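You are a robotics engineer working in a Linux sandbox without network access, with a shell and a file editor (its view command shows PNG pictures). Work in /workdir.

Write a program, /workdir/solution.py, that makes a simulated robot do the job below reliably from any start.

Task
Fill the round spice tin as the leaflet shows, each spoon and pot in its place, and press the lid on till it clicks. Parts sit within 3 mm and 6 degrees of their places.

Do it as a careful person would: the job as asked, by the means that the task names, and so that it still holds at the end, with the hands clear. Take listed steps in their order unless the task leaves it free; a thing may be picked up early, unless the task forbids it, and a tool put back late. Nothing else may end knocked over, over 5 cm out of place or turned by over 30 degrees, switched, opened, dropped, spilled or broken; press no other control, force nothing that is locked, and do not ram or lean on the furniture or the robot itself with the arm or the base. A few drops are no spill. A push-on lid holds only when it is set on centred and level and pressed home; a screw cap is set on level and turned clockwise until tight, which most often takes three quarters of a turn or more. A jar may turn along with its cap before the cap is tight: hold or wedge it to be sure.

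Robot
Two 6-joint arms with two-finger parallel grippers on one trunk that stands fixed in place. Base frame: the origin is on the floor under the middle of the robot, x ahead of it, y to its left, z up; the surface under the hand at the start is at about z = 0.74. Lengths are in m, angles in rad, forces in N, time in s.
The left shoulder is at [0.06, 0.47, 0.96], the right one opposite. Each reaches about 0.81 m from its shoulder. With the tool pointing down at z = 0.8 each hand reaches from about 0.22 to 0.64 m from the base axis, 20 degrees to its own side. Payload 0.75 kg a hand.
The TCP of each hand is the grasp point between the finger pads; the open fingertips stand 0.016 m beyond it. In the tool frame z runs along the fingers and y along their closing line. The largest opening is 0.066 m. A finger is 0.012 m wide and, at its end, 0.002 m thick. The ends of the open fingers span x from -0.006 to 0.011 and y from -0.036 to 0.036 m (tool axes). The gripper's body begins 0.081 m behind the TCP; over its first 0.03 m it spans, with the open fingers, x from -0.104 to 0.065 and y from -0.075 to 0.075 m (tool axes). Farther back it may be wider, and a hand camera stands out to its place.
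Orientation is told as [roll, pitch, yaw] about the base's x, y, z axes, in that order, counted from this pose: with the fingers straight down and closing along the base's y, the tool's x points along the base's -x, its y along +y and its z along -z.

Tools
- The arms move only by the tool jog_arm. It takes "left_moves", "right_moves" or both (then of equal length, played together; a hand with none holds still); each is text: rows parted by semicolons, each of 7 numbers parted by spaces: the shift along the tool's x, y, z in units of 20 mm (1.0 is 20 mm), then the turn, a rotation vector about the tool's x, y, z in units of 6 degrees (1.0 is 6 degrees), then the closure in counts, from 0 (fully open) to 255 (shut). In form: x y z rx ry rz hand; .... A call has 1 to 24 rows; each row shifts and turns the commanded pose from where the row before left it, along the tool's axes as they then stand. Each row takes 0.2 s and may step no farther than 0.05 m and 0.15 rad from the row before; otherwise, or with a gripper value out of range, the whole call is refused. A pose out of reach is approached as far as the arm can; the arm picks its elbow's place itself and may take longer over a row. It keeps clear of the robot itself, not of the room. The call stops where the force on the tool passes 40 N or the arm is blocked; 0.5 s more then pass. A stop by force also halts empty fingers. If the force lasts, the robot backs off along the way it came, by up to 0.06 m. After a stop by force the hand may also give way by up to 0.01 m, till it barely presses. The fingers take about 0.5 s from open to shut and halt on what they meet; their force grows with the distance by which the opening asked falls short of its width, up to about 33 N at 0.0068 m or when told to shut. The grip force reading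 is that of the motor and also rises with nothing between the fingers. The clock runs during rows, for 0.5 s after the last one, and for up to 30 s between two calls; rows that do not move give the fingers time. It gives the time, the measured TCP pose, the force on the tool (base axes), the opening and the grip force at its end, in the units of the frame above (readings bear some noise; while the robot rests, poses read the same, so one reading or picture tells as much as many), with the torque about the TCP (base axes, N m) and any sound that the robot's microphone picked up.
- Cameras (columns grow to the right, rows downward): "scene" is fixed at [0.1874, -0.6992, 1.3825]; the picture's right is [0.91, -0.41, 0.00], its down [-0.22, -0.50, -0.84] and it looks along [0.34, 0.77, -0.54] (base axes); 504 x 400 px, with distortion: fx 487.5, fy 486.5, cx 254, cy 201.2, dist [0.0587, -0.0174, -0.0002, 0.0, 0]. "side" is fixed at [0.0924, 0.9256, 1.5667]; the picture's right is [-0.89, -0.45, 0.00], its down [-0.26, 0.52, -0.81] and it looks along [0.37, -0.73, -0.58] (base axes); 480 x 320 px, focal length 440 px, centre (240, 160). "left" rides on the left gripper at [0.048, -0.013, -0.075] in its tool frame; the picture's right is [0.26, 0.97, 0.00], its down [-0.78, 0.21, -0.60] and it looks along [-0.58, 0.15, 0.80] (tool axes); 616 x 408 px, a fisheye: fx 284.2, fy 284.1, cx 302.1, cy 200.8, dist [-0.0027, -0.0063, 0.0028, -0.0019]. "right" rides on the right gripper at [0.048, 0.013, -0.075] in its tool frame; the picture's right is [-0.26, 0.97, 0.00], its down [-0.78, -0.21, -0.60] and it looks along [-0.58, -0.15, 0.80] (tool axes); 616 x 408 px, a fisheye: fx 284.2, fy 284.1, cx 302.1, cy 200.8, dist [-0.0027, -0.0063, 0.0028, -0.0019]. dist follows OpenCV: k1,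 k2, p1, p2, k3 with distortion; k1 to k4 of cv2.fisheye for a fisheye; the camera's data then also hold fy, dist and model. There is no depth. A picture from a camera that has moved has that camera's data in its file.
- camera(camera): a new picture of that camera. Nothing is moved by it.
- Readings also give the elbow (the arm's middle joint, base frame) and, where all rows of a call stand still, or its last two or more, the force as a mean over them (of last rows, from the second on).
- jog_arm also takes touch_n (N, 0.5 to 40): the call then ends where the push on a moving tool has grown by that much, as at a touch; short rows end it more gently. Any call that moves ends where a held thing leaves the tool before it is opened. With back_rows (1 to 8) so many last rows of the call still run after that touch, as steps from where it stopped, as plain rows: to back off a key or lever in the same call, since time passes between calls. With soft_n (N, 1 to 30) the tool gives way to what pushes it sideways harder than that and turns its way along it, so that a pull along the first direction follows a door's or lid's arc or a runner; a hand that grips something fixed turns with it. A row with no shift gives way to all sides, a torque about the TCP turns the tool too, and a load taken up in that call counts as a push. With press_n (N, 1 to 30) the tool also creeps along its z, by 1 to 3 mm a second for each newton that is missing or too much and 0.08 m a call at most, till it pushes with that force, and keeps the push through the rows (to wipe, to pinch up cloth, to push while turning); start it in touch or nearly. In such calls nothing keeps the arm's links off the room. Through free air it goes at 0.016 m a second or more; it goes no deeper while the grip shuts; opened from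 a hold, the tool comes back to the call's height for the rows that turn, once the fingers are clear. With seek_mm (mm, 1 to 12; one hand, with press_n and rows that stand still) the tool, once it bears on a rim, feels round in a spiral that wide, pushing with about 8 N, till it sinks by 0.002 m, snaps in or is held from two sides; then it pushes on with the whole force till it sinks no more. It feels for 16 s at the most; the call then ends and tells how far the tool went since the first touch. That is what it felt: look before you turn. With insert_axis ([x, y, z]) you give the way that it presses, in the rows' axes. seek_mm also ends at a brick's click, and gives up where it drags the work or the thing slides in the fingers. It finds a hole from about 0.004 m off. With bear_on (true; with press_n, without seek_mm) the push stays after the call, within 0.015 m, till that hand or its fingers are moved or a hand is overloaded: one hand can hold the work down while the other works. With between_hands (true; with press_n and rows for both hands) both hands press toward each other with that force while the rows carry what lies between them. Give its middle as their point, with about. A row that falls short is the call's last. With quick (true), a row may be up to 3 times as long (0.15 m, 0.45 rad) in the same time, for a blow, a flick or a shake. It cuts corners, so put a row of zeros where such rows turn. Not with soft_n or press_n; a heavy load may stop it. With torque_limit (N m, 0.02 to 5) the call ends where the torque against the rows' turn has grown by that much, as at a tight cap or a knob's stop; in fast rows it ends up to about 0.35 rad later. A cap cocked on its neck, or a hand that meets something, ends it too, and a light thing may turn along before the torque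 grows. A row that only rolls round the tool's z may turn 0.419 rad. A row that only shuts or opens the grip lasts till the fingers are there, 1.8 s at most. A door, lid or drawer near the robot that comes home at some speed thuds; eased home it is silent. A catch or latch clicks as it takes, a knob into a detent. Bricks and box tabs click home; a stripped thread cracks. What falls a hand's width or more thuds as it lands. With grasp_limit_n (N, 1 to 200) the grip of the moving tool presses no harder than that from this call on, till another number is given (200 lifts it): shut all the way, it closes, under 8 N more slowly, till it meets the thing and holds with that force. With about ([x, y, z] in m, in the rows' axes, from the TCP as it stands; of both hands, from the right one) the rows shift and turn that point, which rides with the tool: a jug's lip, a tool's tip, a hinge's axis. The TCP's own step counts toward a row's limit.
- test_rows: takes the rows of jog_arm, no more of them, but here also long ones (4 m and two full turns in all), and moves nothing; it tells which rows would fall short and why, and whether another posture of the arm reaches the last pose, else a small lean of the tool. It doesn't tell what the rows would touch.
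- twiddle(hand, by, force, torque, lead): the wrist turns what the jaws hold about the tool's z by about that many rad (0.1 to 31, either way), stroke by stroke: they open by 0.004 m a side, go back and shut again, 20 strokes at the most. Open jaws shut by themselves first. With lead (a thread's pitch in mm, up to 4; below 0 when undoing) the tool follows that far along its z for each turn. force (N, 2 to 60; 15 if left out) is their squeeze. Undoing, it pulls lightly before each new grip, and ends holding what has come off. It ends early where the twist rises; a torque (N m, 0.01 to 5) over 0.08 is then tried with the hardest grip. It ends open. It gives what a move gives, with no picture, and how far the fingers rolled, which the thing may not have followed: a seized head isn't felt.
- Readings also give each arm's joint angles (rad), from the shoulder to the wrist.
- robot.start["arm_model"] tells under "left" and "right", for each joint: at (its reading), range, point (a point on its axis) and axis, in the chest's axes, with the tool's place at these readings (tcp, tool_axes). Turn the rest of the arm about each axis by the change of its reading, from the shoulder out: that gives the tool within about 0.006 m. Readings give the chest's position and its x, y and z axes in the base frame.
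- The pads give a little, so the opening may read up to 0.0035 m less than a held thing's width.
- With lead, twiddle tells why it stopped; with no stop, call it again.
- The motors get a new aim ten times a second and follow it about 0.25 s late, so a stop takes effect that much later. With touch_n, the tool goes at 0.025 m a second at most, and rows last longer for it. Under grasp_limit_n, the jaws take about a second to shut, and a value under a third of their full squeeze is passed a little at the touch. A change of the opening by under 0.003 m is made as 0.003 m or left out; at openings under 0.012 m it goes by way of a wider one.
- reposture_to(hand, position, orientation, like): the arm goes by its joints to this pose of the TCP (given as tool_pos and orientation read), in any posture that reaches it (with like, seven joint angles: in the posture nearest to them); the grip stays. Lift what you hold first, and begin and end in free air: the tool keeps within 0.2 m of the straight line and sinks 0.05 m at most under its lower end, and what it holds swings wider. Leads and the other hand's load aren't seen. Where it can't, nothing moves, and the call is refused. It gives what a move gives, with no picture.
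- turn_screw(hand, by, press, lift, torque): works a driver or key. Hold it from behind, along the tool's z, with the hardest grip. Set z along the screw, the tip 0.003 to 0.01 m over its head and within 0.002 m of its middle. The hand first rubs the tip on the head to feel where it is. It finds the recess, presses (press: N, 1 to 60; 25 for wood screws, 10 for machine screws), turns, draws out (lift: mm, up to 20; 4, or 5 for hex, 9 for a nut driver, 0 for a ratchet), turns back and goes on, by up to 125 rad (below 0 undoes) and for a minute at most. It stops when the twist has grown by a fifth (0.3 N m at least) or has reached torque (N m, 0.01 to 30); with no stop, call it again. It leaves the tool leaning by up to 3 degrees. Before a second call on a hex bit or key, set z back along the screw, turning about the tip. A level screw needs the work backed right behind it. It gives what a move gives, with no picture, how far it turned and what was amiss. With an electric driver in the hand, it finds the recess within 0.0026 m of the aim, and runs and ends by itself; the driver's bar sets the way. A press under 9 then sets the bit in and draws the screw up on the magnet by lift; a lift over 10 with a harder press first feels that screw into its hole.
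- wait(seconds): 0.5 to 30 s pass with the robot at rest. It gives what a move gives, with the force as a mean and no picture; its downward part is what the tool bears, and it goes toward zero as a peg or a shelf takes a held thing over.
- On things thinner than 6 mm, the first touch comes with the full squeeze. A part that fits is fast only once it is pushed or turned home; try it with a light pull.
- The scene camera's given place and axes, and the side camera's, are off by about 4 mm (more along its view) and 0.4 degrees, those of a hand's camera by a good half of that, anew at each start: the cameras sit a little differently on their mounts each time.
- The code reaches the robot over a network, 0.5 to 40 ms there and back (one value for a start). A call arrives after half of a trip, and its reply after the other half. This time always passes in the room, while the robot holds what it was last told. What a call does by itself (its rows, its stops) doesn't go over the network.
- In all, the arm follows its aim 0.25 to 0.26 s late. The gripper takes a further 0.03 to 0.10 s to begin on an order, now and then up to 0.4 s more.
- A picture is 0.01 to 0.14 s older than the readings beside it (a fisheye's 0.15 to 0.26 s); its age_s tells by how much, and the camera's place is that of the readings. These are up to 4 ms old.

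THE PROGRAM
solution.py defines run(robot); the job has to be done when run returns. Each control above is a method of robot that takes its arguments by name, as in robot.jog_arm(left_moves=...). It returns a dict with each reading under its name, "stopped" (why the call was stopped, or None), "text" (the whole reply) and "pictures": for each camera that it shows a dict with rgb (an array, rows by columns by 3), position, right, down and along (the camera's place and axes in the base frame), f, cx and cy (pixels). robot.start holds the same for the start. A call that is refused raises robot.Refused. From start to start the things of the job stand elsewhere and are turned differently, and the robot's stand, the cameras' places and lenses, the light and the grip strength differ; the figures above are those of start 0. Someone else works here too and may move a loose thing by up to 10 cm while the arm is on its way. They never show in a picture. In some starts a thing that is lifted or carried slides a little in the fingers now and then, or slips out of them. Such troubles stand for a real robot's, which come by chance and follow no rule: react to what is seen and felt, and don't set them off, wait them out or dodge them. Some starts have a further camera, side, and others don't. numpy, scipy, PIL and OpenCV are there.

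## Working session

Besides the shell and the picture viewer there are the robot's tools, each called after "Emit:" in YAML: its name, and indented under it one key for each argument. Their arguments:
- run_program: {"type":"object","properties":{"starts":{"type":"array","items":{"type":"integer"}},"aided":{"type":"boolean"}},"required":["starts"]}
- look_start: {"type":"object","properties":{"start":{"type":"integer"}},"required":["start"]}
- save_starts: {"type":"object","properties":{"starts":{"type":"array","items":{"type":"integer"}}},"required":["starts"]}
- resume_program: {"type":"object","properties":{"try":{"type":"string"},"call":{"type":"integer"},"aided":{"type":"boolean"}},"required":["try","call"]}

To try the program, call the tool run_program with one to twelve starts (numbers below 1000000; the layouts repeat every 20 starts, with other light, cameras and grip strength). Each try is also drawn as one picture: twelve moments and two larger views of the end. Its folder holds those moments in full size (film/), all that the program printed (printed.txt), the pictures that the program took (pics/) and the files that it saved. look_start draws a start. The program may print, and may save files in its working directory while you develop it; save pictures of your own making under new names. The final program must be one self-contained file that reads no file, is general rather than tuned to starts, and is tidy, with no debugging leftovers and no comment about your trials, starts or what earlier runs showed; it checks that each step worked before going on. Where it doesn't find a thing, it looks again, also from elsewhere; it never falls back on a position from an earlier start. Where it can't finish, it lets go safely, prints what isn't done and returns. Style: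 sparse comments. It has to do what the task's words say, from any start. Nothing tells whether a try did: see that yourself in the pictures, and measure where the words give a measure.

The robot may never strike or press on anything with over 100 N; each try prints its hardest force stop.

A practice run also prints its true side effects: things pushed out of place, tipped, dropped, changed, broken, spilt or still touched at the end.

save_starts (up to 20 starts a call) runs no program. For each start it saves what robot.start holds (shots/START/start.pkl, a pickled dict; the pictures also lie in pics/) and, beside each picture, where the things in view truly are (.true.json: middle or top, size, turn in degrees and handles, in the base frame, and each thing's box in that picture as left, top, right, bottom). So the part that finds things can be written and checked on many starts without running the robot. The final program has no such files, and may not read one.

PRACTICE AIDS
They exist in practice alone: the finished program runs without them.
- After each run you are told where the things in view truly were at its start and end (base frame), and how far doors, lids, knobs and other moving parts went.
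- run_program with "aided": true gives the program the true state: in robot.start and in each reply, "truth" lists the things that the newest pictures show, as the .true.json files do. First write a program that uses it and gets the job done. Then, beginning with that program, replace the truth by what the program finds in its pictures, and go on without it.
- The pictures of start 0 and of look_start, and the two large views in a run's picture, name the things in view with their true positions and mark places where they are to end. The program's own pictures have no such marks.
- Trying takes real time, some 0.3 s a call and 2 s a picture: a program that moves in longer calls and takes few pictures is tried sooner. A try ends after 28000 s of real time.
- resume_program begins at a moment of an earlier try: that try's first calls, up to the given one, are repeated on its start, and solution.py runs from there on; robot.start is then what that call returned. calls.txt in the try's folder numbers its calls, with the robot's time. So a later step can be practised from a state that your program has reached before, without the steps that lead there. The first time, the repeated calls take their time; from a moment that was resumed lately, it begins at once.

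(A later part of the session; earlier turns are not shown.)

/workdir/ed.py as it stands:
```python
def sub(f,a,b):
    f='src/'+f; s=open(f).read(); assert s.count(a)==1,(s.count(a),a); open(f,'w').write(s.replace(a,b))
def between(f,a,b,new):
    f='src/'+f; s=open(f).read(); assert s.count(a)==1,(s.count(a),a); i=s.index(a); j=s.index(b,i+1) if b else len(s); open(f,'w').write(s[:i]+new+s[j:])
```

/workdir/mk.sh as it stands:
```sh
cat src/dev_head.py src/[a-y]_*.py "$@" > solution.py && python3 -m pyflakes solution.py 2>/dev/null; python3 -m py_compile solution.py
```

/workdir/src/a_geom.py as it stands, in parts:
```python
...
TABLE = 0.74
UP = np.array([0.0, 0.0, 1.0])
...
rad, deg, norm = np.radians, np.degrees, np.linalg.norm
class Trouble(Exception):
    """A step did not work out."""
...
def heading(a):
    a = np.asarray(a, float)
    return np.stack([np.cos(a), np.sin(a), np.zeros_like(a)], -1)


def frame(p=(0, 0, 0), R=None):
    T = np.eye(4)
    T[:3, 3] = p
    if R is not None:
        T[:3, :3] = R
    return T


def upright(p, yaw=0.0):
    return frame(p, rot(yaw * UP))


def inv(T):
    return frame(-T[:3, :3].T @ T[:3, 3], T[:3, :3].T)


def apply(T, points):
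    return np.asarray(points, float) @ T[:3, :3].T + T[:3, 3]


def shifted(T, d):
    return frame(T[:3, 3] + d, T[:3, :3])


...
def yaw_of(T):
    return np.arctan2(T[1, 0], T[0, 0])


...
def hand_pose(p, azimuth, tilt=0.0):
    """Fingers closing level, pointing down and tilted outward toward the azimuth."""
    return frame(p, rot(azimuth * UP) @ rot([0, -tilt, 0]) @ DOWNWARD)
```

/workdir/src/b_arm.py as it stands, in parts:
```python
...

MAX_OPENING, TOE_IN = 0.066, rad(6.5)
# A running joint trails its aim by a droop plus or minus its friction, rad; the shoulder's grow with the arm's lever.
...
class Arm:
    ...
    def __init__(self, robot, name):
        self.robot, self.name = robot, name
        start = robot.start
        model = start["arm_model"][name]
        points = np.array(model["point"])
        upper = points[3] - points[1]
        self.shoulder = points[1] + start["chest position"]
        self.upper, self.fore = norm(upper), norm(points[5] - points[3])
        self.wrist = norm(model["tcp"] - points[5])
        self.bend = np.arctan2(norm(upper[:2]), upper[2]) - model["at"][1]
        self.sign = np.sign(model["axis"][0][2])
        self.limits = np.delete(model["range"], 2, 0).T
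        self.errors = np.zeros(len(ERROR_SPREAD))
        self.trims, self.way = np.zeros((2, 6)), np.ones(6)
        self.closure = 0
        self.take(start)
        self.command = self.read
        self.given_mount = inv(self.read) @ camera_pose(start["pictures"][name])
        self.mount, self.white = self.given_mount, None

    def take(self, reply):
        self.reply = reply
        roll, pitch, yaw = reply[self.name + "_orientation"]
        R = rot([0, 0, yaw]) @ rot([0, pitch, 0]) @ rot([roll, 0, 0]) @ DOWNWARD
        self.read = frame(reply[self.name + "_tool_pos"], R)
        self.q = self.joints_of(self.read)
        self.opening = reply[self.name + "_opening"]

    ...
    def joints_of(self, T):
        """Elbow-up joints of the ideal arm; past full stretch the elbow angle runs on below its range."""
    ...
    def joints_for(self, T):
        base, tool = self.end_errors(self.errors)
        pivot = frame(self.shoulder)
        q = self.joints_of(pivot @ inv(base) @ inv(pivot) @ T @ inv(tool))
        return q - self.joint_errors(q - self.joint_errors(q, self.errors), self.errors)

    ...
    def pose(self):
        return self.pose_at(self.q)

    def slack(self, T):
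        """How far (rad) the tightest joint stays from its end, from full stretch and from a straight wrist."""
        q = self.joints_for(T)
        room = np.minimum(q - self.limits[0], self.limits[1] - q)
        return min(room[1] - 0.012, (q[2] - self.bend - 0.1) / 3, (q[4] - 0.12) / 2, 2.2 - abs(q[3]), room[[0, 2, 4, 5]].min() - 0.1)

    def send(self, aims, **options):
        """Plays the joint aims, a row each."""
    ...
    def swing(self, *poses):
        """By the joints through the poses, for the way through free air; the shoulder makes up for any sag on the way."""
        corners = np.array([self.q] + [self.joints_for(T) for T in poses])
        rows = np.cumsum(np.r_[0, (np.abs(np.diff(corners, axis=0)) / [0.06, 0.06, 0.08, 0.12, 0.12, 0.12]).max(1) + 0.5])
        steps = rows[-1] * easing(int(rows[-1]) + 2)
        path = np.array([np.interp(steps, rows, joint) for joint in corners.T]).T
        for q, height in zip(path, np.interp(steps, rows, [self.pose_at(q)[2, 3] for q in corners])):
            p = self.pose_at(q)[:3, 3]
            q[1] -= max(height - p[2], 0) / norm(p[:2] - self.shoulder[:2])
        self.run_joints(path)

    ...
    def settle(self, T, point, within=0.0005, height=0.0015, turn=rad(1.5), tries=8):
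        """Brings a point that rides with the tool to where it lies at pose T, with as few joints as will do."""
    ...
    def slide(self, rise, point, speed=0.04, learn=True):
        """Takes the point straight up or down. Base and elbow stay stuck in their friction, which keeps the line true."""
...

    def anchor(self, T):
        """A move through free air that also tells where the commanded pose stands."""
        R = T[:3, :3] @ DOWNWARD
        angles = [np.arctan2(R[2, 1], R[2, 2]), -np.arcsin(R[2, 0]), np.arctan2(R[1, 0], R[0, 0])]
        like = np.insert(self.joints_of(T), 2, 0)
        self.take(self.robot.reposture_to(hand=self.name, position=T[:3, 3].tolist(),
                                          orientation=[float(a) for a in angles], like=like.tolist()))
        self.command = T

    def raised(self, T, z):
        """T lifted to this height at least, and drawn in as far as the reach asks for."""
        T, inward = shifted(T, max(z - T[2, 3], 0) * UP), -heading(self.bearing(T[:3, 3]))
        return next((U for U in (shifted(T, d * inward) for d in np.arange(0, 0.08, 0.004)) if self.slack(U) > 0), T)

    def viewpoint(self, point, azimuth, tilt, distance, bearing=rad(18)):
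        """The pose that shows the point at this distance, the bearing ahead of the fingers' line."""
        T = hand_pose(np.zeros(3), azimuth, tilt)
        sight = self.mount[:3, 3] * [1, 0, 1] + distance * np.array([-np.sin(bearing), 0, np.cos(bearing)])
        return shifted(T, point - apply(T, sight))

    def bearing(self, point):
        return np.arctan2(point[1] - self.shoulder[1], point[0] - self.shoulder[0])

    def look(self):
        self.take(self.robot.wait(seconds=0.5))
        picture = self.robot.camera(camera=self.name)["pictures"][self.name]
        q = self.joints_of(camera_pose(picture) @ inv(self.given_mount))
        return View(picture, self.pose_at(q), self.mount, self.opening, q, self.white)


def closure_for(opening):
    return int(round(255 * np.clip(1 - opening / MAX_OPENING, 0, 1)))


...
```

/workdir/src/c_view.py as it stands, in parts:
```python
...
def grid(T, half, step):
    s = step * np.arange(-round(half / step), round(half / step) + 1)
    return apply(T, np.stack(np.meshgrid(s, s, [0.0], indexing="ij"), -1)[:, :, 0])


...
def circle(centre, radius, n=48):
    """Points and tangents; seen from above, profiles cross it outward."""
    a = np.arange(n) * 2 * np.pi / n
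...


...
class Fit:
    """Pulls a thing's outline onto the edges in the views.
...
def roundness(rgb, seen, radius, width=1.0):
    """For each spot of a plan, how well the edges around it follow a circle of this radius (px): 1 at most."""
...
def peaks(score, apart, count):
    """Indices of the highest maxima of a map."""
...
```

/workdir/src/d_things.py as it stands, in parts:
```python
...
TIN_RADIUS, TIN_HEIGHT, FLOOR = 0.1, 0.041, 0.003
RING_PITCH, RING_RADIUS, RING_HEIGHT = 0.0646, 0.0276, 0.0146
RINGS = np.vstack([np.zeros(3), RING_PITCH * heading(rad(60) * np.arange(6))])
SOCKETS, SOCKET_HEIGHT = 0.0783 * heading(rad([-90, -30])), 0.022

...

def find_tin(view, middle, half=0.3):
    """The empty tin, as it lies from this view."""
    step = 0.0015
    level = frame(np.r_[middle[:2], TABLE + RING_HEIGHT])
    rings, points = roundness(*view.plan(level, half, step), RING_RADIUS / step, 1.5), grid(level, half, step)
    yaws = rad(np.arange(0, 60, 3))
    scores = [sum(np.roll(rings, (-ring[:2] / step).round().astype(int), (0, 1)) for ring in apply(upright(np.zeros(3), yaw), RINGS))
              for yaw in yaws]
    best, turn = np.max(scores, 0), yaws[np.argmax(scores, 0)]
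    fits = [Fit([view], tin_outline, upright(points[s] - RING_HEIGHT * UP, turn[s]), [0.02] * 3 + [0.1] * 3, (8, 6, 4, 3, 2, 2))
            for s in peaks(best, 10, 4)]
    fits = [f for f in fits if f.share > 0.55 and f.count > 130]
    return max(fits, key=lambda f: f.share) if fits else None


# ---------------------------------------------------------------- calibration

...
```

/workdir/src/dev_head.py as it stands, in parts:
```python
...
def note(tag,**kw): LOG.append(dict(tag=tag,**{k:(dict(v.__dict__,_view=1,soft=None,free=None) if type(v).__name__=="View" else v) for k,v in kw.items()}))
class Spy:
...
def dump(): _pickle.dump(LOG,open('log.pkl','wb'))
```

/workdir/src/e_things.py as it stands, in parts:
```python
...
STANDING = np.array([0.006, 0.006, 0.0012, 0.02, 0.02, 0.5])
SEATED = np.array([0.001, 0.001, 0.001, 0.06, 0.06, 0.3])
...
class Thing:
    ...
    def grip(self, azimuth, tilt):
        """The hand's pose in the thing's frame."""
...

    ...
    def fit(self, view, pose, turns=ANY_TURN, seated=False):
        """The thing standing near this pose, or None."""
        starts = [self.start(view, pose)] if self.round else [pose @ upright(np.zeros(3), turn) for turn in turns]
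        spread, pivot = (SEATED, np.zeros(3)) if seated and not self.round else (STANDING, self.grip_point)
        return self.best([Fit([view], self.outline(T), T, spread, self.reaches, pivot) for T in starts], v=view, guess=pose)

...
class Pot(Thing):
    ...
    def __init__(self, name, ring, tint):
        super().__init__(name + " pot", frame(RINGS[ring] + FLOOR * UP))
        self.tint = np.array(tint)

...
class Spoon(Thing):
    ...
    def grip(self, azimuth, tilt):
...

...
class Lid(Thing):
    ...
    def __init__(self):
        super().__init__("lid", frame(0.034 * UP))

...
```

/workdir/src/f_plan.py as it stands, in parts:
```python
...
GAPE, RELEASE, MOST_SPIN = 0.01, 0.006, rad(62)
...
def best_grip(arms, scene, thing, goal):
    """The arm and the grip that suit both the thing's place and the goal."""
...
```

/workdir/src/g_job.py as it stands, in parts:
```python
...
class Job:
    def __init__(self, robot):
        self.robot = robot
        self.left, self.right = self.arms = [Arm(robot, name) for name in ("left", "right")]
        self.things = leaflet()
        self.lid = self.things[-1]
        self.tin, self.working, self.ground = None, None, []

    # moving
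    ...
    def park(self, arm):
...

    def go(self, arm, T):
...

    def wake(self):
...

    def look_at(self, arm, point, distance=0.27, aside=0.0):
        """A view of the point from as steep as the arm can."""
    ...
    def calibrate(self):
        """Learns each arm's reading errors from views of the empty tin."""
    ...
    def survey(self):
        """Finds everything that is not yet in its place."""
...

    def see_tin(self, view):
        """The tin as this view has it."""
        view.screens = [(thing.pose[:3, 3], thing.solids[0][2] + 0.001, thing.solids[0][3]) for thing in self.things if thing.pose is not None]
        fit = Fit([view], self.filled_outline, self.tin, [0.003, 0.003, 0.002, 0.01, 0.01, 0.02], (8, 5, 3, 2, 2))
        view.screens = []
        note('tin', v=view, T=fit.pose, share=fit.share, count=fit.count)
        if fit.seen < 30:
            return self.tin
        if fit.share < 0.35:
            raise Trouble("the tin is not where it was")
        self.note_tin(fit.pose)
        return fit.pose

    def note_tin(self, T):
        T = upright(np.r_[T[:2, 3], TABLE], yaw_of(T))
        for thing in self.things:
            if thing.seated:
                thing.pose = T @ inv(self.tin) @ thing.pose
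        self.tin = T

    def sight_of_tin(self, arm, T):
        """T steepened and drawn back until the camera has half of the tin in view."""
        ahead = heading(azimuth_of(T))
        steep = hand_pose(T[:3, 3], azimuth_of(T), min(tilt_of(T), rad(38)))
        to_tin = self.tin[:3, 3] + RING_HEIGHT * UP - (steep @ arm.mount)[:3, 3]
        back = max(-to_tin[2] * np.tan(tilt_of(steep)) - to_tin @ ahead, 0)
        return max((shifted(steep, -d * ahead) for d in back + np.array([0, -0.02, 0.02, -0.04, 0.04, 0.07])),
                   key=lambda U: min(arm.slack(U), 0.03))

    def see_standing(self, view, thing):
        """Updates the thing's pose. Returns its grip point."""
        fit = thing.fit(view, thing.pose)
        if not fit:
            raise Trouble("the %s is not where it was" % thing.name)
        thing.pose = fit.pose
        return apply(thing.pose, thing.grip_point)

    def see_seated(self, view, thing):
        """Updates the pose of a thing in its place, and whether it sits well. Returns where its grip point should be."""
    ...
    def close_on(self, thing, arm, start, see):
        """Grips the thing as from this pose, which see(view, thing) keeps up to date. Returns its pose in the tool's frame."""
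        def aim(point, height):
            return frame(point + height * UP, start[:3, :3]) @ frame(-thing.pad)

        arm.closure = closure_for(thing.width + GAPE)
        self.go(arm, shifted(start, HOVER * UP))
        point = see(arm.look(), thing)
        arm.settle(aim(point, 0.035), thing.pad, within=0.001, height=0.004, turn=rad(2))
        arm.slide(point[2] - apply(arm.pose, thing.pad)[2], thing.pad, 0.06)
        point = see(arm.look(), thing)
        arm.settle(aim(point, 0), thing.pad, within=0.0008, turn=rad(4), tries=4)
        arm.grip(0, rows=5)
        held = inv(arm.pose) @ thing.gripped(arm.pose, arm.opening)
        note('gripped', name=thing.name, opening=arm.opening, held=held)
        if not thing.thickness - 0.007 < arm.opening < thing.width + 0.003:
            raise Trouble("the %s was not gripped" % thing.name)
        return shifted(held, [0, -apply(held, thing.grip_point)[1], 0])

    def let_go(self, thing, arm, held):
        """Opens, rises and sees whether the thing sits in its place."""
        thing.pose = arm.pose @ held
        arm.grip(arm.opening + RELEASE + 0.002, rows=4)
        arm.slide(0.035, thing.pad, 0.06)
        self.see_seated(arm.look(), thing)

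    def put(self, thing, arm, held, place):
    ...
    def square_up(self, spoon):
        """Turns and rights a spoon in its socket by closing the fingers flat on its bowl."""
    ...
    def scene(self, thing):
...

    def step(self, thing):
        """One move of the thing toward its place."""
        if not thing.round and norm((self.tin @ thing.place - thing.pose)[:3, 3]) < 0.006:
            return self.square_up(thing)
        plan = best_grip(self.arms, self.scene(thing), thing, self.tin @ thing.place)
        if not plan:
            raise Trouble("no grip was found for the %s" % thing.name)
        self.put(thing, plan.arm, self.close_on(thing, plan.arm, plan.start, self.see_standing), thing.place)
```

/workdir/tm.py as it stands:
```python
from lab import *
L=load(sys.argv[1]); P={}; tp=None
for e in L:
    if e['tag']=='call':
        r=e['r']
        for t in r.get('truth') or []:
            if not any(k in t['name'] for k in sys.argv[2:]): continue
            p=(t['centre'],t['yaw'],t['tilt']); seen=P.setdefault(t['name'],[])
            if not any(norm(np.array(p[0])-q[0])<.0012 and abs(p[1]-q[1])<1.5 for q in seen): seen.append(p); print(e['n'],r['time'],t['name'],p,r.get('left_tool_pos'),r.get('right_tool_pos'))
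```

```bash
cd /workdir && cp -r src src_bak2 && python3 - <<'E'
from ed import *
# arm
sub('b_arm.py',"[0.06, 0.06, 0.08, 0.12, 0.12, 0.12]).max(1) + 0.5])","[0.05, 0.035, 0.07, 0.12, 0.12, 0.12]).max(1) + 0.5])")
between('b_arm.py','    def raised(self, T, z):','    def viewpoint','''    def raised(self, T, z):
        """T lifted to this height at least, and drawn in so that the arm stretches no further."""
        elbow = min(self.joints_for(T)[2], self.bend + 0.7) - 0.001
        T, inward = shifted(T, max(z - T[2, 3], 0) * UP), -heading(self.bearing(T[:3, 3]))
        ways = (shifted(T, d * inward) for d in np.arange(0, 0.1, 0.002))
        return next((U for U in ways if self.slack(U) > 0 and self.joints_for(U)[2] > elbow), T)

''')
sub('b_arm.py',"        self.closure = 0\n","        self.closure, self.sounds = 0, \"\"\n")
sub('b_arm.py',"        self.reply = reply\n","        self.reply = reply\n        self.sounds += str(reply.get(\"heard\", \"\"))\n")
sub('b_arm.py',"    def anchor(self, T):",'''    def press(self, until, most=34):
        """Pushes straight down, step by step, till that holds or the force is reached."""
        for _ in range(25):
            if until() or self.reply[self.name + "_force"][2] > most:
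                break
            self.send([self.joints_of(shifted(self.command, -0.003 * UP))] * 2)

    def anchor(self, T):''')
# tin
between('d_things.py','def find_tin(view','# ---------------------------------------------------------------- calibration','''def tin_spots(view, middle, half, yaw=0.0, filled=()):
    """Likely poses of the tin within a twelfth of a turn of this yaw; the filled rings show as pots' caps."""
    step, level = 0.0015, frame(np.r_[middle[:2], TABLE])
    rings, caps = (roundness(*view.plan(shifted(level, z * UP), half, step), radius / step, 1.5)
                   for z, radius in ((RING_HEIGHT, RING_RADIUS), (FLOOR + CAP_HEIGHT, CAP_RADIUS)))
    yaws = yaw + rad(np.arange(-30, 30, 3))
    scores = [sum(np.roll(caps if k in filled else rings, (-ring[:2] / step).round().astype(int), (0, 1))
                  for k, ring in enumerate(apply(upright(np.zeros(3), yaw), RINGS))) for yaw in yaws]
    best, turn, points = np.max(scores, 0), yaws[np.argmax(scores, 0)], grid(level, half, step)
    return [upright(points[s], turn[s]) for s in peaks(best, 10, 4)]


def find_tin(view, middle, half=0.3):
    """The empty tin, as it lies from this view."""
    fits = [Fit([view], tin_outline, T, [0.02] * 3 + [0.1] * 3, (8, 6, 4, 3, 2, 2)) for T in tin_spots(view, middle, half)]
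    return max((f for f in fits if f.share > 0.55 and f.count > 130), key=lambda f: f.share, default=None)


''')
sub('d_things.py',"SOCKETS, SOCKET_HEIGHT =","CAP_RADIUS, CAP_HEIGHT = 0.0253, 0.054\nSOCKETS, SOCKET_HEIGHT =")
sub('e_things.py',"        self.tint = np.array(tint)","        self.ring, self.tint = ring, np.array(tint)")
sub('e_things.py','''        spread, pivot = (SEATED, np.zeros(3)) if seated and not self.round else (STANDING, self.grip_point)
''','''        spread, pivot = (STANDING, self.grip_point) if self.round else (SEATED if seated else SEATED * [6, 6, 1, 1, 1, 1.6], np.zeros(3))
''')
sub('e_things.py',"frame(0.034 * UP))","frame(0.0345 * UP))")
between('g_job.py',"    def note_tin(self, T):","    def sight_of_tin",'''    def note_tin(self, T):
        """The tin stands here, and what is in it has gone along."""
        T = upright(np.r_[T[:2, 3], TABLE], yaw_of(T))
        for thing in self.things:
            if thing.pose is not None and thing is not self.load and norm((thing.pose - self.tin)[:2, 3]) < TIN_RADIUS:
                thing.pose = T @ inv(self.tin) @ thing.pose
        self.tin = T

    def refind_tin(self, arm):
        last, filled = self.tin, [pot.ring for pot in self.things if isinstance(pot, Pot) and pot.seated]
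        for offset in (0, *0.07 * heading(rad([0, 120, 240]))):
            view = self.look_at(arm, last[:3, 3] + offset, 0.3)
            for T in [last] + tin_spots(view, last[:3, 3], 0.26, yaw_of(last), filled) if view else []:
                self.note_tin(T)
                fit = self.fit_tin(view)
                if fit.share > 0.5 and fit.count > 100:
                    self.note_tin(fit.pose)
                    self.ground += list(circle(self.tin[:3, 3], TIN_RADIUS, 16)[0])
                    return view
        self.note_tin(last)
        raise Trouble("the tin was not found")

''')
between('g_job.py',"    def see_tin(self, view):","        if fit.seen < 30",'''    def fit_tin(self, view):
        view.screens = [(thing.pose[:3, 3], thing.solids[0][2] + 0.001, thing.solids[0][3]) for thing in self.things if thing.pose is not None]
        fit = Fit([view], self.filled_outline, self.tin, [0.003, 0.003, 0.002, 0.01, 0.01, 0.02], (8, 5, 3, 2, 2))
        view.screens = []
        note('tin', v=view, T=fit.pose, share=fit.share, count=fit.count)
        return fit

    def see_tin(self, view):
        """The tin as this view has it."""
        fit = self.fit_tin(view)
''')
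sub('g_job.py',"self.tin, self.working, self.ground = None, None, []","self.tin, self.working, self.ground = None, None, []\n        self.load, self.held, self.closed = None, None, False")
sub('g_job.py','''            raise Trouble("the %s was not gripped" % thing.name)
''','''            raise Trouble("the %s was not gripped" % thing.name)
        self.load = thing
''')
sub('g_job.py',"        arm.grip(arm.opening + RELEASE + 0.002, rows=4)\n","        arm.grip(arm.opening + RELEASE + 0.002, rows=4)\n        self.load = None\n")
between('g_job.py',"    def step(self, thing):",None,'''    def step(self, thing):
        """One move of the thing toward its place."""
        if thing.pose is None:
            raise Trouble("the %s was not found" % thing.name)
        if not thing.round and norm((self.tin @ thing.place - thing.pose)[:3, 3]) < 0.008:
            return self.square_up(thing)
        plan = best_grip(self.arms, self.scene(thing), thing, self.tin @ thing.place)
        if not plan:
            raise Trouble("no grip was found for the %s" % thing.name)
        self.put(thing, plan.arm, self.close_on(thing, plan.arm, plan.start, self.see_standing), thing.place)

    def press_lid(self):
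        """Presses the knob with the shut fingertips till the lid snaps home."""
        def aim(arm, height):
            top = apply(self.lid.pose, (KNOB_HEIGHT + height) * UP)
            return hand_pose(top, arm.bearing(top)) @ frame(-FINGERTIP)

        arm = max(self.arms, key=lambda arm: min(arm.slack(aim(arm, 0)), 0.15) + 0.01 * (arm is self.working))
        arm.closure = closure_for(0)
        self.go(arm, aim(arm, 0.04))
        self.see_seated(arm.look(), self.lid)
        if self.lid.seated:
            arm.settle(aim(arm, 0.025), FINGERTIP, within=0.0015, height=0.005)
            arm.slide(aim(arm, 0.004)[2, 3] - arm.pose[2, 3], FINGERTIP)
            arm.press(lambda: self.snapped)
            arm.press(lambda: False, arm.reply[arm.name + "_force"][2] + 3)
            arm.send([arm.joints_of(shifted(arm.read, 0.035 * UP))] * 2)
            self.see_seated(arm.look(), self.lid)
            self.lid.seated &= self.snapped

    @property
    def snapped(self):
        return any(word in arm.sounds for arm in self.arms for word in ("snap", "click"))

    def work(self):
        self.wake()
        self.calibrate()
        self.survey()
        troubles = 0
        for _ in range(30):
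            thing = next((thing for thing in self.things if not thing.seated), None)
            try:
                if thing:
                    self.step(thing)
                    print(thing.name[:4], int(thing.seated), end='; ')
                elif not self.snapped:
                    self.press_lid()
                else:
                    break
            except Trouble as trouble:
                print(trouble, self.robot.n)
                note('msg', text=str(trouble))
                troubles += 1
                arm = self.working
                if self.load and arm.opening > 0.002 or troubles > 2:
                    return
                self.load = None
                arm.grip(MAX_OPENING if arm.opening < 0.002 else arm.opening + 0.01)
                self.refind_tin(self.right)
                self.survey()
        self.park(self.working)
''')
sub('b_arm.py',"MAX_OPENING, TOE_IN = 0.066, rad(6.5)","MAX_OPENING, TOE_IN, FINGERTIP = 0.066, rad(6.5), np.array([0.0047, 0, 0.0153])")
sub('d_things.py',"CAP_RADIUS, CAP_HEIGHT = 0.0253, 0.054","CAP_RADIUS, CAP_HEIGHT, KNOB_HEIGHT = 0.0253, 0.054, 0.064")
E
cat > ex8.py <<'E'
def run(robot):
    robot=Spy(robot); j=Job(robot)
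    try: j.work(); print('snapped',j.snapped)
    except Trouble as e: print(e)
    finally: dump()
E
sh mk.sh ex8.py; df -h /workdir | tail -1; du -sh runs
```

```text
/dev/vda        252G  3.6G   78G   5% /
1.5G	runs
```

Emit:
run_program:
  starts: [0,1,2,3]
  aided: true

```text
start 0: the program ran to its end; ended at 564 s after 338 calls; force stops 0; side effects: none; picture: runs/021_start0/film.png
truly, at the start (base frame, m): spice tin middle [0.422, -0.116, 0.762], turned -85.0 degrees; salt pot middle [0.403, 0.117, 0.767], turned 82.0 degrees; chilli pot middle [0.502, 0.047, 0.767], turned 90.0 degrees; turmeric pot middle [0.304, 0.123, 0.767], turned 108.0 degrees; cardamom pot middle [0.294, 0.043, 0.767], turned 87.0 degrees; cumin pot middle [0.556, 0.143, 0.767], turned 91.0 degrees; pepper pot middle [0.403, 0.04, 0.767], turned 110.0 degrees; coriander pot middle [0.486, 0.147, 0.767], turned 85.0 degrees; spice spoon middle [0.65, 0.121, 0.779], turned -86.0 degrees; spice spoon middle [0.655, 0.051, 0.779], turned -86.0 degrees; spice tin lid middle [0.668, -0.134, 0.772], turned 91.0 degrees; mister pump middle [0.409, 0.215, 0.817], turned -90.0 degrees; mister cap middle [0.33, 0.225, 0.765], turned 90.0 degrees; spray button middle [0.33, 0.288, 0.756], turned -90.0 degrees; mister bottle middle [0.39, 0.362, 0.81], turned -90.0 degrees; mister collar middle [0.41, 0.28, 0.76], turned 90.0 degrees
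truly, at the end (base frame, m): spice tin middle [0.415, -0.119, 0.762], turned -86.0 degrees; salt pot middle [0.403, 0.117, 0.767], turned 82.0 degrees; chilli pot middle [0.502, 0.047, 0.767], turned 90.0 degrees; turmeric pot middle [0.304, 0.123, 0.767], turned 108.0 degrees; cardamom pot middle [0.294, 0.043, 0.767], turned 87.0 degrees; cumin pot middle [0.556, 0.143, 0.767], turned 91.0 degrees; pepper pot middle [0.403, 0.04, 0.767], turned 110.0 degrees; coriander pot middle [0.486, 0.147, 0.767], turned 85.0 degrees; spice spoon middle [0.337, -0.124, 0.775], turned -24.0 degrees; spice spoon middle [0.381, -0.189, 0.775], turned -83.0 degrees; spice tin lid middle [0.668, -0.134, 0.772], turned 91.0 degrees; kulfi cone middle [0.426, -0.319, 0.764], turned -90.0 degrees; cone lid middle [0.317, -0.33, 0.75], turned 90.0 degrees; mister pump middle [0.409, 0.215, 0.817], turned -90.0 degrees; mister bottle middle [0.39, 0.362, 0.81], turned -90.0 degrees; cone rest middle [0.425, -0.355, 0.746], turned -90.0 degrees
spoo 0; spoo 0; spoo 1; the spoon is not in its place 247
the spoon is not in its place 295
the spoon is not in its place 338
snapped False

start 1: the program ran to its end; ended at 281 s after 169 calls; force stops 0; side effects: sx spoon0 is still touched; picture: runs/021_start1/film.png
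truly, at the start (base frame, m): spice tin middle [0.382, -0.122, 0.762], turned -84.0 degrees; salt pot middle [0.406, 0.135, 0.767], turned 104.0 degrees; chilli pot middle [0.508, 0.047, 0.767], turned 98.0 degrees; turmeric pot middle [0.325, 0.135, 0.767], turned 92.0 degrees; cardamom pot middle [0.295, 0.039, 0.767], turned 85.0 degrees; cumin pot middle [0.561, 0.144, 0.767], turned 100.0 degrees; pepper pot middle [0.425, 0.031, 0.767], turned 83.0 degrees; coriander pot middle [0.487, 0.131, 0.767], turned 92.0 degrees; spice spoon middle [0.683, 0.135, 0.779], turned -87.0 degrees; spice spoon middle [0.686, 0.065, 0.779], turned -87.0 degrees; spice tin lid middle [0.621, -0.108, 0.772], turned 87.0 degrees; mister pump middle [0.409, 0.215, 0.817], turned -90.0 degrees; mister cap middle [0.33, 0.225, 0.765], turned 90.0 degrees; kulfi cone middle [0.426, -0.319, 0.764], turned -90.0 degrees; cone lid middle [0.317, -0.33, 0.75], turned 90.0 degrees; spray button middle [0.33, 0.288, 0.756], turned -90.0 degrees
truly, at the end (base frame, m): spice tin middle [0.382, -0.122, 0.762], turned -84.0 degrees; salt pot middle [0.406, 0.135, 0.767], turned 104.0 degrees; chilli pot middle [0.508, 0.047, 0.767], turned 98.0 degrees; turmeric pot middle [0.325, 0.135, 0.767], turned 92.0 degrees; cardamom pot middle [0.295, 0.039, 0.767], turned 85.0 degrees; cumin pot middle [0.561, 0.144, 0.767], turned 100.0 degrees; pepper pot middle [0.425, 0.031, 0.767], turned 83.0 degrees; coriander pot middle [0.487, 0.131, 0.767], turned 92.0 degrees; spice spoon middle [0.303, -0.09, 0.847], turned -76.0 degrees; spice spoon middle [0.351, -0.193, 0.775], turned -85.0 degrees; spice tin lid middle [0.621, -0.108, 0.772], turned 87.0 degrees; spoon rest middle [0.27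, -0.103, 0.817], turned -161.0 degrees; cone lid middle [0.317, -0.33, 0.75], turned 90.0 degrees; kulfi cone middle [0.426, -0.319, 0.764], turned -90.0 degrees; kulfi cone middle [0.426, -0.391, 0.764], turned -90.0 degrees; cone lid middle [0.317, -0.404, 0.75], turned 90.0 degrees
spoo 1; the spoon is not in the hand 169
snapped False

start 2: the program ran to its end; ended at 410 s after 274 calls; force stops 0; side effects: sx spoon0 is still touched; picture: runs/021_start2/film.png
truly, at the start (base frame, m): spice tin middle [0.398, -0.123, 0.762], turned -90.0 degrees; salt pot middle [0.413, 0.125, 0.767], turned 88.0 degrees; chilli pot middle [0.499, 0.033, 0.767], turned 98.0 degrees; turmeric pot middle [0.34, 0.147, 0.767], turned 82.0 degrees; cardamom pot middle [0.297, 0.067, 0.767], turned 90.0 degrees; cumin pot middle [0.564, 0.149, 0.767], turned 98.0 degrees; pepper pot middle [0.379, 0.042, 0.767], turned 87.0 degrees; coriander pot middle [0.483, 0.142, 0.767], turned 99.0 degrees; spice spoon middle [0.644, 0.15, 0.779], turned -81.0 degrees; spice spoon middle [0.655, 0.081, 0.779], turned -81.0 degrees; spice tin lid middle [0.63, -0.128, 0.772], turned 86.0 degrees; mister pump middle [0.409, 0.215, 0.817], turned -90.0 degrees; mister cap middle [0.33, 0.225, 0.765], turned 90.0 degrees; mister collar middle [0.41, 0.28, 0.76], turned 90.0 degrees; kulfi cone middle [0.426, -0.319, 0.764], turned -90.0 degrees; mister bottle middle [0.39, 0.362, 0.81], turned -90.0 degrees
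truly, at the end (base frame, m): spice tin middle [0.378, -0.118, 0.762], turned -97.0 degrees; salt pot middle [0.413, 0.125, 0.767], turned 88.0 degrees; chilli pot middle [0.499, 0.033, 0.767], turned 98.0 degrees; turmeric pot middle [0.34, 0.147, 0.767], turned 82.0 degrees; cardamom pot middle [0.297, 0.067, 0.767], turned 90.0 degrees; cumin pot middle [0.564, 0.149, 0.767], turned 98.0 degrees; pepper pot middle [0.379, 0.042, 0.767], turned 87.0 degrees; coriander pot middle [0.483, 0.142, 0.767], turned 99.0 degrees; spice spoon middle [0.308, -0.121, 0.779], turned -29.0 degrees; spice spoon middle [0.331, -0.18, 0.775], turned -96.0 degrees; spice tin lid middle [0.63, -0.128, 0.772], turned 86.0 degrees; cone lid middle [0.317, -0.33, 0.75], turned 90.0 degrees; kulfi cone middle [0.426, -0.319, 0.764], turned -90.0 degrees; cone rest middle [0.425, -0.355, 0.746], turned -90.0 degrees; cone lid middle [0.317, -0.404, 0.75], turned 90.0 degrees; kulfi cone middle [0.426, -0.391, 0.764], turned -90.0 degrees
spoo 0; spoo 0; spoo 0; spoo 1; the tin is not where it was 274
snapped False

start 3: the program ran to its end; ended at 579 s after 357 calls; force stops 0; side effects: sx salt is still touched; picture: runs/021_start3/film.png
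truly, at the start (base frame, m): spice tin middle [0.411, -0.119, 0.762], turned -78.0 degrees; salt pot middle [0.396, 0.145, 0.767], turned 105.0 degrees; chilli pot middle [0.534, 0.048, 0.767], turned 80.0 degrees; turmeric pot middle [0.301, 0.126, 0.767], turned 86.0 degrees; cardamom pot middle [0.328, 0.047, 0.767], turned 91.0 degrees; cumin pot middle [0.558, 0.143, 0.767], turned 80.0 degrees; pepper pot middle [0.447, 0.046, 0.767], turned 100.0 degrees; coriander pot middle [0.479, 0.141, 0.767], turned 80.0 degrees; spice spoon middle [0.661, 0.125, 0.779], turned -86.0 degrees; spice spoon middle [0.666, 0.055, 0.779], turned -86.0 degrees; spice tin lid middle [0.649, -0.115, 0.772], turned 90.0 degrees; mister pump middle [0.409, 0.215, 0.817], turned -90.0 degrees; mister cap middle [0.33, 0.225, 0.765], turned 90.0 degrees; kulfi cone middle [0.426, -0.319, 0.764], turned -90.0 degrees; spray button middle [0.33, 0.288, 0.756], turned -90.0 degrees; cone lid middle [0.317, -0.33, 0.75], turned 90.0 degrees
truly, at the end (base frame, m): spice tin middle [0.398, -0.12, 0.762], turned -80.0 degrees; salt pot middle [0.39, -0.101, 0.842], turned -35.0 degrees; chilli pot middle [0.534, 0.048, 0.767], turned 80.0 degrees; turmeric pot middle [0.301, 0.126, 0.767], turned 86.0 degrees; cardamom pot middle [0.328, 0.047, 0.767], turned 91.0 degrees; cumin pot middle [0.558, 0.143, 0.767], turned 80.0 degrees; pepper pot middle [0.447, 0.046, 0.767], turned 100.0 degrees; coriander pot middle [0.479, 0.141, 0.767], turned 80.0 degrees; spice spoon middle [0.322, -0.133, 0.775], turned -80.0 degrees; spice spoon middle [0.371, -0.193, 0.775], turned -78.0 degrees; spice tin lid middle [0.649, -0.115, 0.772], turned 90.0 degrees; kulfi cone middle [0.426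, -0.319, 0.764], turned -90.0 degrees; cone lid middle [0.317, -0.33, 0.75], turned 90.0 degrees; cone rest middle [0.425, -0.355, 0.746], turned -90.0 degrees; kulfi cone middle [0.568, -0.319, 0.764], turned -90.0 degrees; kulfi cone middle [0.426, -0.391, 0.764], turned -90.0 degrees
spoo 0; spoo 1; the spoon is not in its place 222
spoo 0; spoo 1; the salt pot is not where it was 303
the salt pot is not in the hand 357
snapped False
```

```bash
cd /workdir && sed -i 's/elif t==.tin.: print/elif t=="tin" and (calls or e["share"]<.5): print/' lv.py && python3 lv.py 021_start1 c 215 300 | grep -v -e camera -e wait | cut -c1-150; python3 tm.py 021_start1 'spoon rest'; python3 lv.py 021_start0 t 215 345 | cut -c1-150
```

```text
215 # 147 jog_arm right 249.8 None [ 328.5 -328.7 1043.2] [-5.1 -1.7 -3.1] 0.066 []
216 # 148 jog_arm left 251.4 None [ 354.2 -191.9  800.4] [-3.7  4.9  3.2] 0.0138 []
217 # 149 jog_arm left 253.3 None [ 353.9 -191.2  832.7] [  7.5 -13.   -6.7] 0.0138 []
220 # 151 tin 0.55/51 [ 378.3 -118.2  740.9] yaw -83 lean 0.2 | err [-3.7  3.8  0.9] yaw -84 tilt 0
221 # 151 fit spoon 0.56/32 n1 [ 348.7 -190.3  743.9] yaw -84 lean 0.6 d [0.6 0.1 0.1] | err [-2.1  3.  -0.1] yaw -85 tilt 0
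222 # 151 SITS spoon [0.8 0.4 0.1] [-0.6  0.4 -0.8]
223 # 151 PLAN spoon left merit -4.9 tilt 40 az -34 -> -87
224 # 152 jog_arm left 260.0 None [680.  134.2 886.4] [-4.9  2.   1.7] 0.0298 []
225 # 153 jog_arm left 261.3 None [682.6 134.7 855. ] [-13.1   6.3   2.1] 0.0298 []
228 # 155 fit spoon 0.80/47 n8 [675.9 137.3 747.9] yaw -87 lean 0.1 d [-2.1 -2.6 -0.1] | err [-6.1  5.3 -0.1] yaw -89 tilt 0
229 # 156 jog_arm left 263.4 None [684.6 131.6 847.5] [-5.3  2.1  2. ] 0.0298 []
230 # 157 jog_arm left 264.3 None [682.  133.3 842.7] [ 6.3 -3.1  1.3] 0.0298 []
231 # 158 jog_arm left 266.2 None [683.  132.5 806.6] [-14.1   6.3   3.5] 0.0298 []
234 # 160 fit spoon 0.77/48 n8 [675.2 136.5 747.5] yaw -87 lean 1.2 d [-0.7 -0.8 -0.4] | err [-7.2  5.  -0.5] yaw -89 tilt 0
235 # 161 jog_arm left 268.3 None [679.5 133.9 803.4] [-13.4   6.    1.9] 0.0298 []
236 # 162 jog_arm left 269.2 None [681.7 133.  806.6] [-3.8  1.7  2.1] 0.0298 []
237 # 163 jog_arm left 270.4 None [679.  134.7 802.8] [-11.7   5.    2.2] 0.0298 []
238 # 164 jog_arm left 271.4 None [684.1 132.3 812.2] [-6.5  2.  -3.6] 0.0298 []
239 # 165 jog_arm left 273.1 None [685.  132.7 813.9] [ 2.2 -1.7  0. ] 0.004 []
240 # 165 gripped 0.004
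241 # 165 MSG turn 0 merit -1.9 az -87
242 # 166 jog_arm left 275.0 None [682.4 133.5 832.8] [16.8 -7.7 -4.3] 0.004 []
243 # 167 jog_arm left 280.2 None [304.8 -99.9 880.8] [  6.8 -11.5  -2.6] 0.004 []
246 # 169 tin 0.59/187 [ 380.6 -119.2  740.7] yaw -84 lean 0.2 | err [-1.4  2.8  0.7] yaw -84 tilt 0
247 # 169 fit spoon 0.36/16 n10 [ 302.4 -103.2  816.7] yaw -84 lean 14.9 d [ -3.6 -13.9   0.7] | err [-1.6 -5.3 -0.4] yaw -76 tilt 5
248 # 169 MSG the spoon is not in the hand
86 147.8 spoon rest ([0.684, 0.1, 0.753], -87.0, 0) [0.5941, 0.1524, 0.941] [0.3323, -0.3307, 1.0407]
121 211.8 spoon rest ([0.682, 0.097, 0.753], -90.0, 0) [0.6855, 0.0686, 0.8081] [0.3298, -0.3305, 1.044]
122 213.8 spoon rest ([0.681, 0.098, 0.753], -90.0, 0) [0.6862, 0.0684, 0.8347] [0.33, -0.3305, 1.0441]
165 273.1 spoon rest ([0.67, 0.095, 0.756], -101.0, 3) [0.685, 0.1327, 0.8139] [0.3303, -0.3283, 1.0441]
166 275.0 spoon rest ([0.664, 0.096, 0.775], -106.0, 4) [0.6824, 0.1335, 0.8328] [0.3303, -0.3283, 1.044]
167 280.2 spoon rest ([0.27, -0.104, 0.817], -161.0, 7) [0.3048, -0.0999, 0.8808] [0.3304, -0.3284, 1.0439]
222 # 154 fit spoon 0.50/29 n1 [ 394.4 -182.3  743.5] yaw -66 lean 3.7 d [ 0.4  0.4 -0.4] | err [ 7.3  1.5 -0.6] yaw -65 tilt 7
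223 # 154 SITS spoon [ 1.2  2.  -0.5] [-3.3  2.3 18.9]
224 # 154 PLAN square right merit -3.0 tilt 25 az 98 -> 98
231 # 159 fit spoon 0.63/34 n1 [ 393.  -183.1  744.5] yaw -62 lean 6.5 d [-0.6  0.5  0.6] | err [6.  2.3 0.3] yaw -65 tilt 7
232 # 159 SITS spoon [0.1 3.3 0.4] [-5.7  2.9 24. ]
238 # 163 fit spoon 0.54/32 n1 [ 393.  -183.4  745.3] yaw -66 lean 4.5 d [-0.4  0.3  0.8] | err [5.6 1.  1.2] yaw -65 tilt 7
239 # 163 SITS spoon [0.  2.2 0.8] [-4.1  1.8 20. ]
243 # 166 gripped 0.0065
251 # 172 fit spoon 0.73/40 n1 [ 389.  -183.5  744.4] yaw -81 lean 5.1 d [0.2 0.3 0.5] | err [5.3 2.2 0.3] yaw -82 tilt 6
252 # 172 SITS spoon [-2.2  0.9  0.4] [-1.6 -5.3  5.5]
253 # 172 PLAN square right merit -3.0 tilt 21 az 95 -> 95
258 # 175 fit spoon 0.55/29 n1 [ 388.  -183.6  744. ] yaw -77 lean 3.6 d [-1.1  0.   0.2] | err [ 5.2  2.  -0. ] yaw -82 tilt 6
259 # 175 SITS spoon [-2.7  0.5  0.1] [-1.5 -3.6 10.1]
266 # 180 fit spoon 0.62/36 n1 [ 388.9 -183.4  744.7] yaw -77 lean 4.6 d [-0.1  0.1  0.4] | err [5.5 2.1 0.6] yaw -82 tilt 6
267 # 180 SITS spoon [-2.2  0.5  0.3] [-1.4 -4.8 10.4]
271 # 183 gripped 0.0054
280 # 190 fit spoon 0.68/36 n1 [ 385.9 -183.4  743.9] yaw -85 lean 0.8 d [-0.5  0.  -0. ] | err [ 5.3  1.7 -0.1] yaw -85 tilt 0
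281 # 190 SITS spoon [-0.3  0.1 -0. ] [-0.2  0.5  3.3]
282 # 190 PLAN spoon left merit -3.8 tilt 33 az -29 -> -91
288 # 195 fit spoon 0.72/39 n8 [655.1 121.8 748.3] yaw -88 lean 0.1 d [ 0.8 -4.7  0.3] | err [4.1 3.8 0.3] yaw -89 tilt 0
293 # 199 fit spoon 0.73/44 n8 [655.5 121.3 748.8] yaw -87 lean 1.8 d [ 0.4 -0.5  0.5] | err [3.6 3.6 0.8] yaw -89 tilt 0
298 # 203 gripped 0.0138
299 # 203 MSG turn 0 merit -2.4 az -30
305 # 207 fit spoon 0.72/31 n10 [ 348.2 -114.7  823.6] yaw -88 lean 6.1 d [ 0.1 -0.5  1.4] | err [ 7.8  1.1 -0.6] yaw -26 tilt 10
315 # 214 fit spoon 0.60/52 n10 [ 346.6 -117.3  786.7] yaw -88 lean 0.1 d [-1.6  0.5  3. ] | err [6.6 0.7 2.7] yaw -25 tilt 6
326 # 222 fit spoon 0.77/34 n5 [ 344.5 -118.9  763.3] yaw -88 lean 1.3 d [-1.3  1.   0. ] | err [4.9 1.6 2.3] yaw -25 tilt 4
327 # 222 down [ 1.8 -0.3 18.7] lean 1.3
335 # 227 fit spoon 0.64/56 n10 [ 345.9 -118.2  780.7] yaw -87 lean 4.8 d [ 1.9 -0.6 -2.1] | err [ 4.4  2.6 -0.5] yaw -24 tilt 4
```

```bash
cd /workdir && cat an40.py; python3 an40.py 021_start1 left 224 243
```

```text
from lab import *
L=load(sys.argv[1]); h=sys.argv[2]; a,b=map(int,sys.argv[3:5]); arm=Arm(FR(L[0]['r']),h); arm.errors=[e for e in L if e['tag']=='calib'][0]['errors'][h=='right']
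cmd=None; np.set_printoptions(precision=1)
for e in L:
    if e['tag']!='call': continue
    kw=e['kw']; r=e['r']
    if e['name']=='reposture_to' and kw['hand']==h:
        ro,pi,ya=kw['orientation']; cmd=frame(kw['position'],rot([0,0,ya])@rot([0,pi,0])@rot([ro,0,0])@DOWNWARD)
    if h+'_moves' in kw:
        q0=arm.q; c0=arm.joints_of(cmd); zs=[]
        for row in kw[h+'_moves'].split(';'):
            v=np.array(row.split(),float); cmd=cmd@frame(v[:3]*.02,rot(v[3:6]*rad(6))); zs.append(int(cmd[2,3]*1e3))
        arm.take(r)
        if a<=e['n']<=b: print(e['n'],len(zs),arm.pose[:3,3]*1e3,'az %.0f t %.0f'%(deg(azimuth_of(arm.pose)),deg(tilt_of(arm.pose))),'dcmd',np.round((arm.joints_of(cmd)-c0)*1e3).astype(int),'dq',np.round((arm.q-q0)*1e3).astype(int),'lag',np.round((arm.joints_of(cmd)-arm.q)*1e3).astype(int),zs if len(sys.argv)>5 else '')
    elif h+'_tool_pos' in r: arm.take(r)
```

```bash
cd /workdir && python3 an40.py 021_start1 left 152 167; python3 an40.py 021_start1 left 105 122
```

```text
152 24 [675.7 137.6 881.3] az -35 t 41 dcmd [-579  -98  -49 -769  134  951] dq [-579 -148  -32 -770  140  952] lag [  1  -1 -26  -7   2  10] 
153 4 [678.1 138.  850. ] az -34 t 40 dcmd [  0  52  -4  12 -47 -17] dq [  1  52  -1  -4 -44   4] lag [  0  -1 -29   9   0 -11] 
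156 2 [680.1 134.7 842.5] az -35 t 41 dcmd [  0  17   0  21 -16 -22] dq [  0  19  -9  25 -18 -28] lag [  0  -5 -20   3   4  -2] 
157 2 [677.4 136.5 837.7] az -35 t 40 dcmd [  0   0   0 -18  21   0] dq [  0   2   4 -11  13   1] lag [  0  -7 -24  -4  13  -2] 
158 7 [678.3 135.5 801.7] az -35 t 40 dcmd [  0  62   0  32 -64 -31] dq [  0  69 -16  24 -43 -27] lag [  1 -14  -7   4  -8  -6] 
161 2 [674.7 137.  798.5] az -36 t 39 dcmd [  0   0   0 -12  29   0] dq [  1  -1   3 -16  21   0] lag [ -1 -12 -11   7   2  -5] 
162 2 [676.9 135.9 801.7] az -36 t 40 dcmd [-11   0   0  55 -10 -32] dq [ -9   1  -4  58  -4 -34] lag [ -3 -14  -7   4  -4  -3] 
163 2 [674.1 137.7 797.9] az -36 t 39 dcmd [ 0  0  0 -6 13  0] dq [ 0  0  7 -7 10  1] lag [ -2 -13 -14   5   0  -5] 
164 2 [679.3 135.2 807.2] az -36 t 40 dcmd [  0 -41   0   8 -15  -1] dq [ -1   0 -22   5  -2   1] lag [ -2 -55   9   8 -13  -6] 
165 5 [680.2 135.6 808.9] az -36 t 40 dcmd [0 0 0 0 0 0] dq [ 0 -2 -1 -5 -1 10] lag [ -2 -53  10  13 -12 -16] 
166 7 [677.7 136.6 827.8] az -35 t 40 dcmd [  0 -43   0 -26  52  46] dq [ -1 -36   3 -14  45  27] lag [ -1 -60   7   1  -5   3] 
167 23 [301.3 -95.3 877.4] az -87 t 38 dcmd [ 649 -399  598  164 -120 -457] dq [ 647 -405  601  160 -122 -447] lag [  1 -53   3   5  -3  -7] 
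108 24 [634.3 101.  971.9] az -41 t 47 dcmd [  39  921 -884  340 -822 -328] dq [  32  910 -864  338 -817 -332] lag [  2  -4 -26   3  -4  -1] 
109 16 [683.5  69.3 846.9] az -41 t 56 dcmd [   6  355 -174  236 -310 -252] dq [   6  359 -185  248 -305 -261] lag [  2  -8 -15  -9  -8   8] 
112 2 [680.3  70.6 832.9] az -41 t 54 dcmd [ 0 12  0 -6 26  8] dq [  0  18  -5 -16  19  14] lag [  2 -14  -9   2  -2   2] 
113 2 [681.7  70.4 834.8] az -41 t 55 dcmd [  0   0   0   3 -13   0] dq [  0  -2   3  10 -14  -5] lag [  2 -13 -12  -5  -1   7] 
114 7 [682.4  70.8 805.1] az -41 t 56 dcmd [   0   62    0  116  -60 -127] dq [   0   56   -4   94  -53 -108] lag [  2  -7  -8  16  -8 -12] 
117 2 [683.3  71.2 803.6] az -40 t 55 dcmd [  11    0    0 -134  -11  138] dq [  8   1  -1 -87 -19  91] lag [  6  -8  -9 -31   1  34] 
118 2 [679.6  70.9 797.3] az -39 t 54 dcmd [ 0  0  0 41 16  0] dq [ 1  5  1 -9 18 48] lag [  5 -13  -9  18  -2 -14] 
119 2 [683.5  73.4 802. ] az -41 t 56 dcmd [ -21    0    0  127    5 -168] dq [ -17    0    2  157    2 -192] lag [  0 -13 -11 -11   1  11] 
120 2 [681.5  70.  802.9] az -41 t 56 dcmd [ 0  0  0 53 13  0] dq [ 0  2 -3 50 11 -3] lag [  0 -14  -9  -8   3  14] 
121 5 [680.7  69.6 803.4] az -41 t 56 dcmd [0 0 0 0 0 0] dq [-1 -2  2 13  4 -8] lag [  1 -13 -11 -21  -1  22] 
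122 7 [681.6  69.7 829.8] az -41 t 56 dcmd [  0 -85   0 -80  43  86] dq [  0 -51  10 -81  27  83] lag [  1 -47 -22 -20  15  25] 
```

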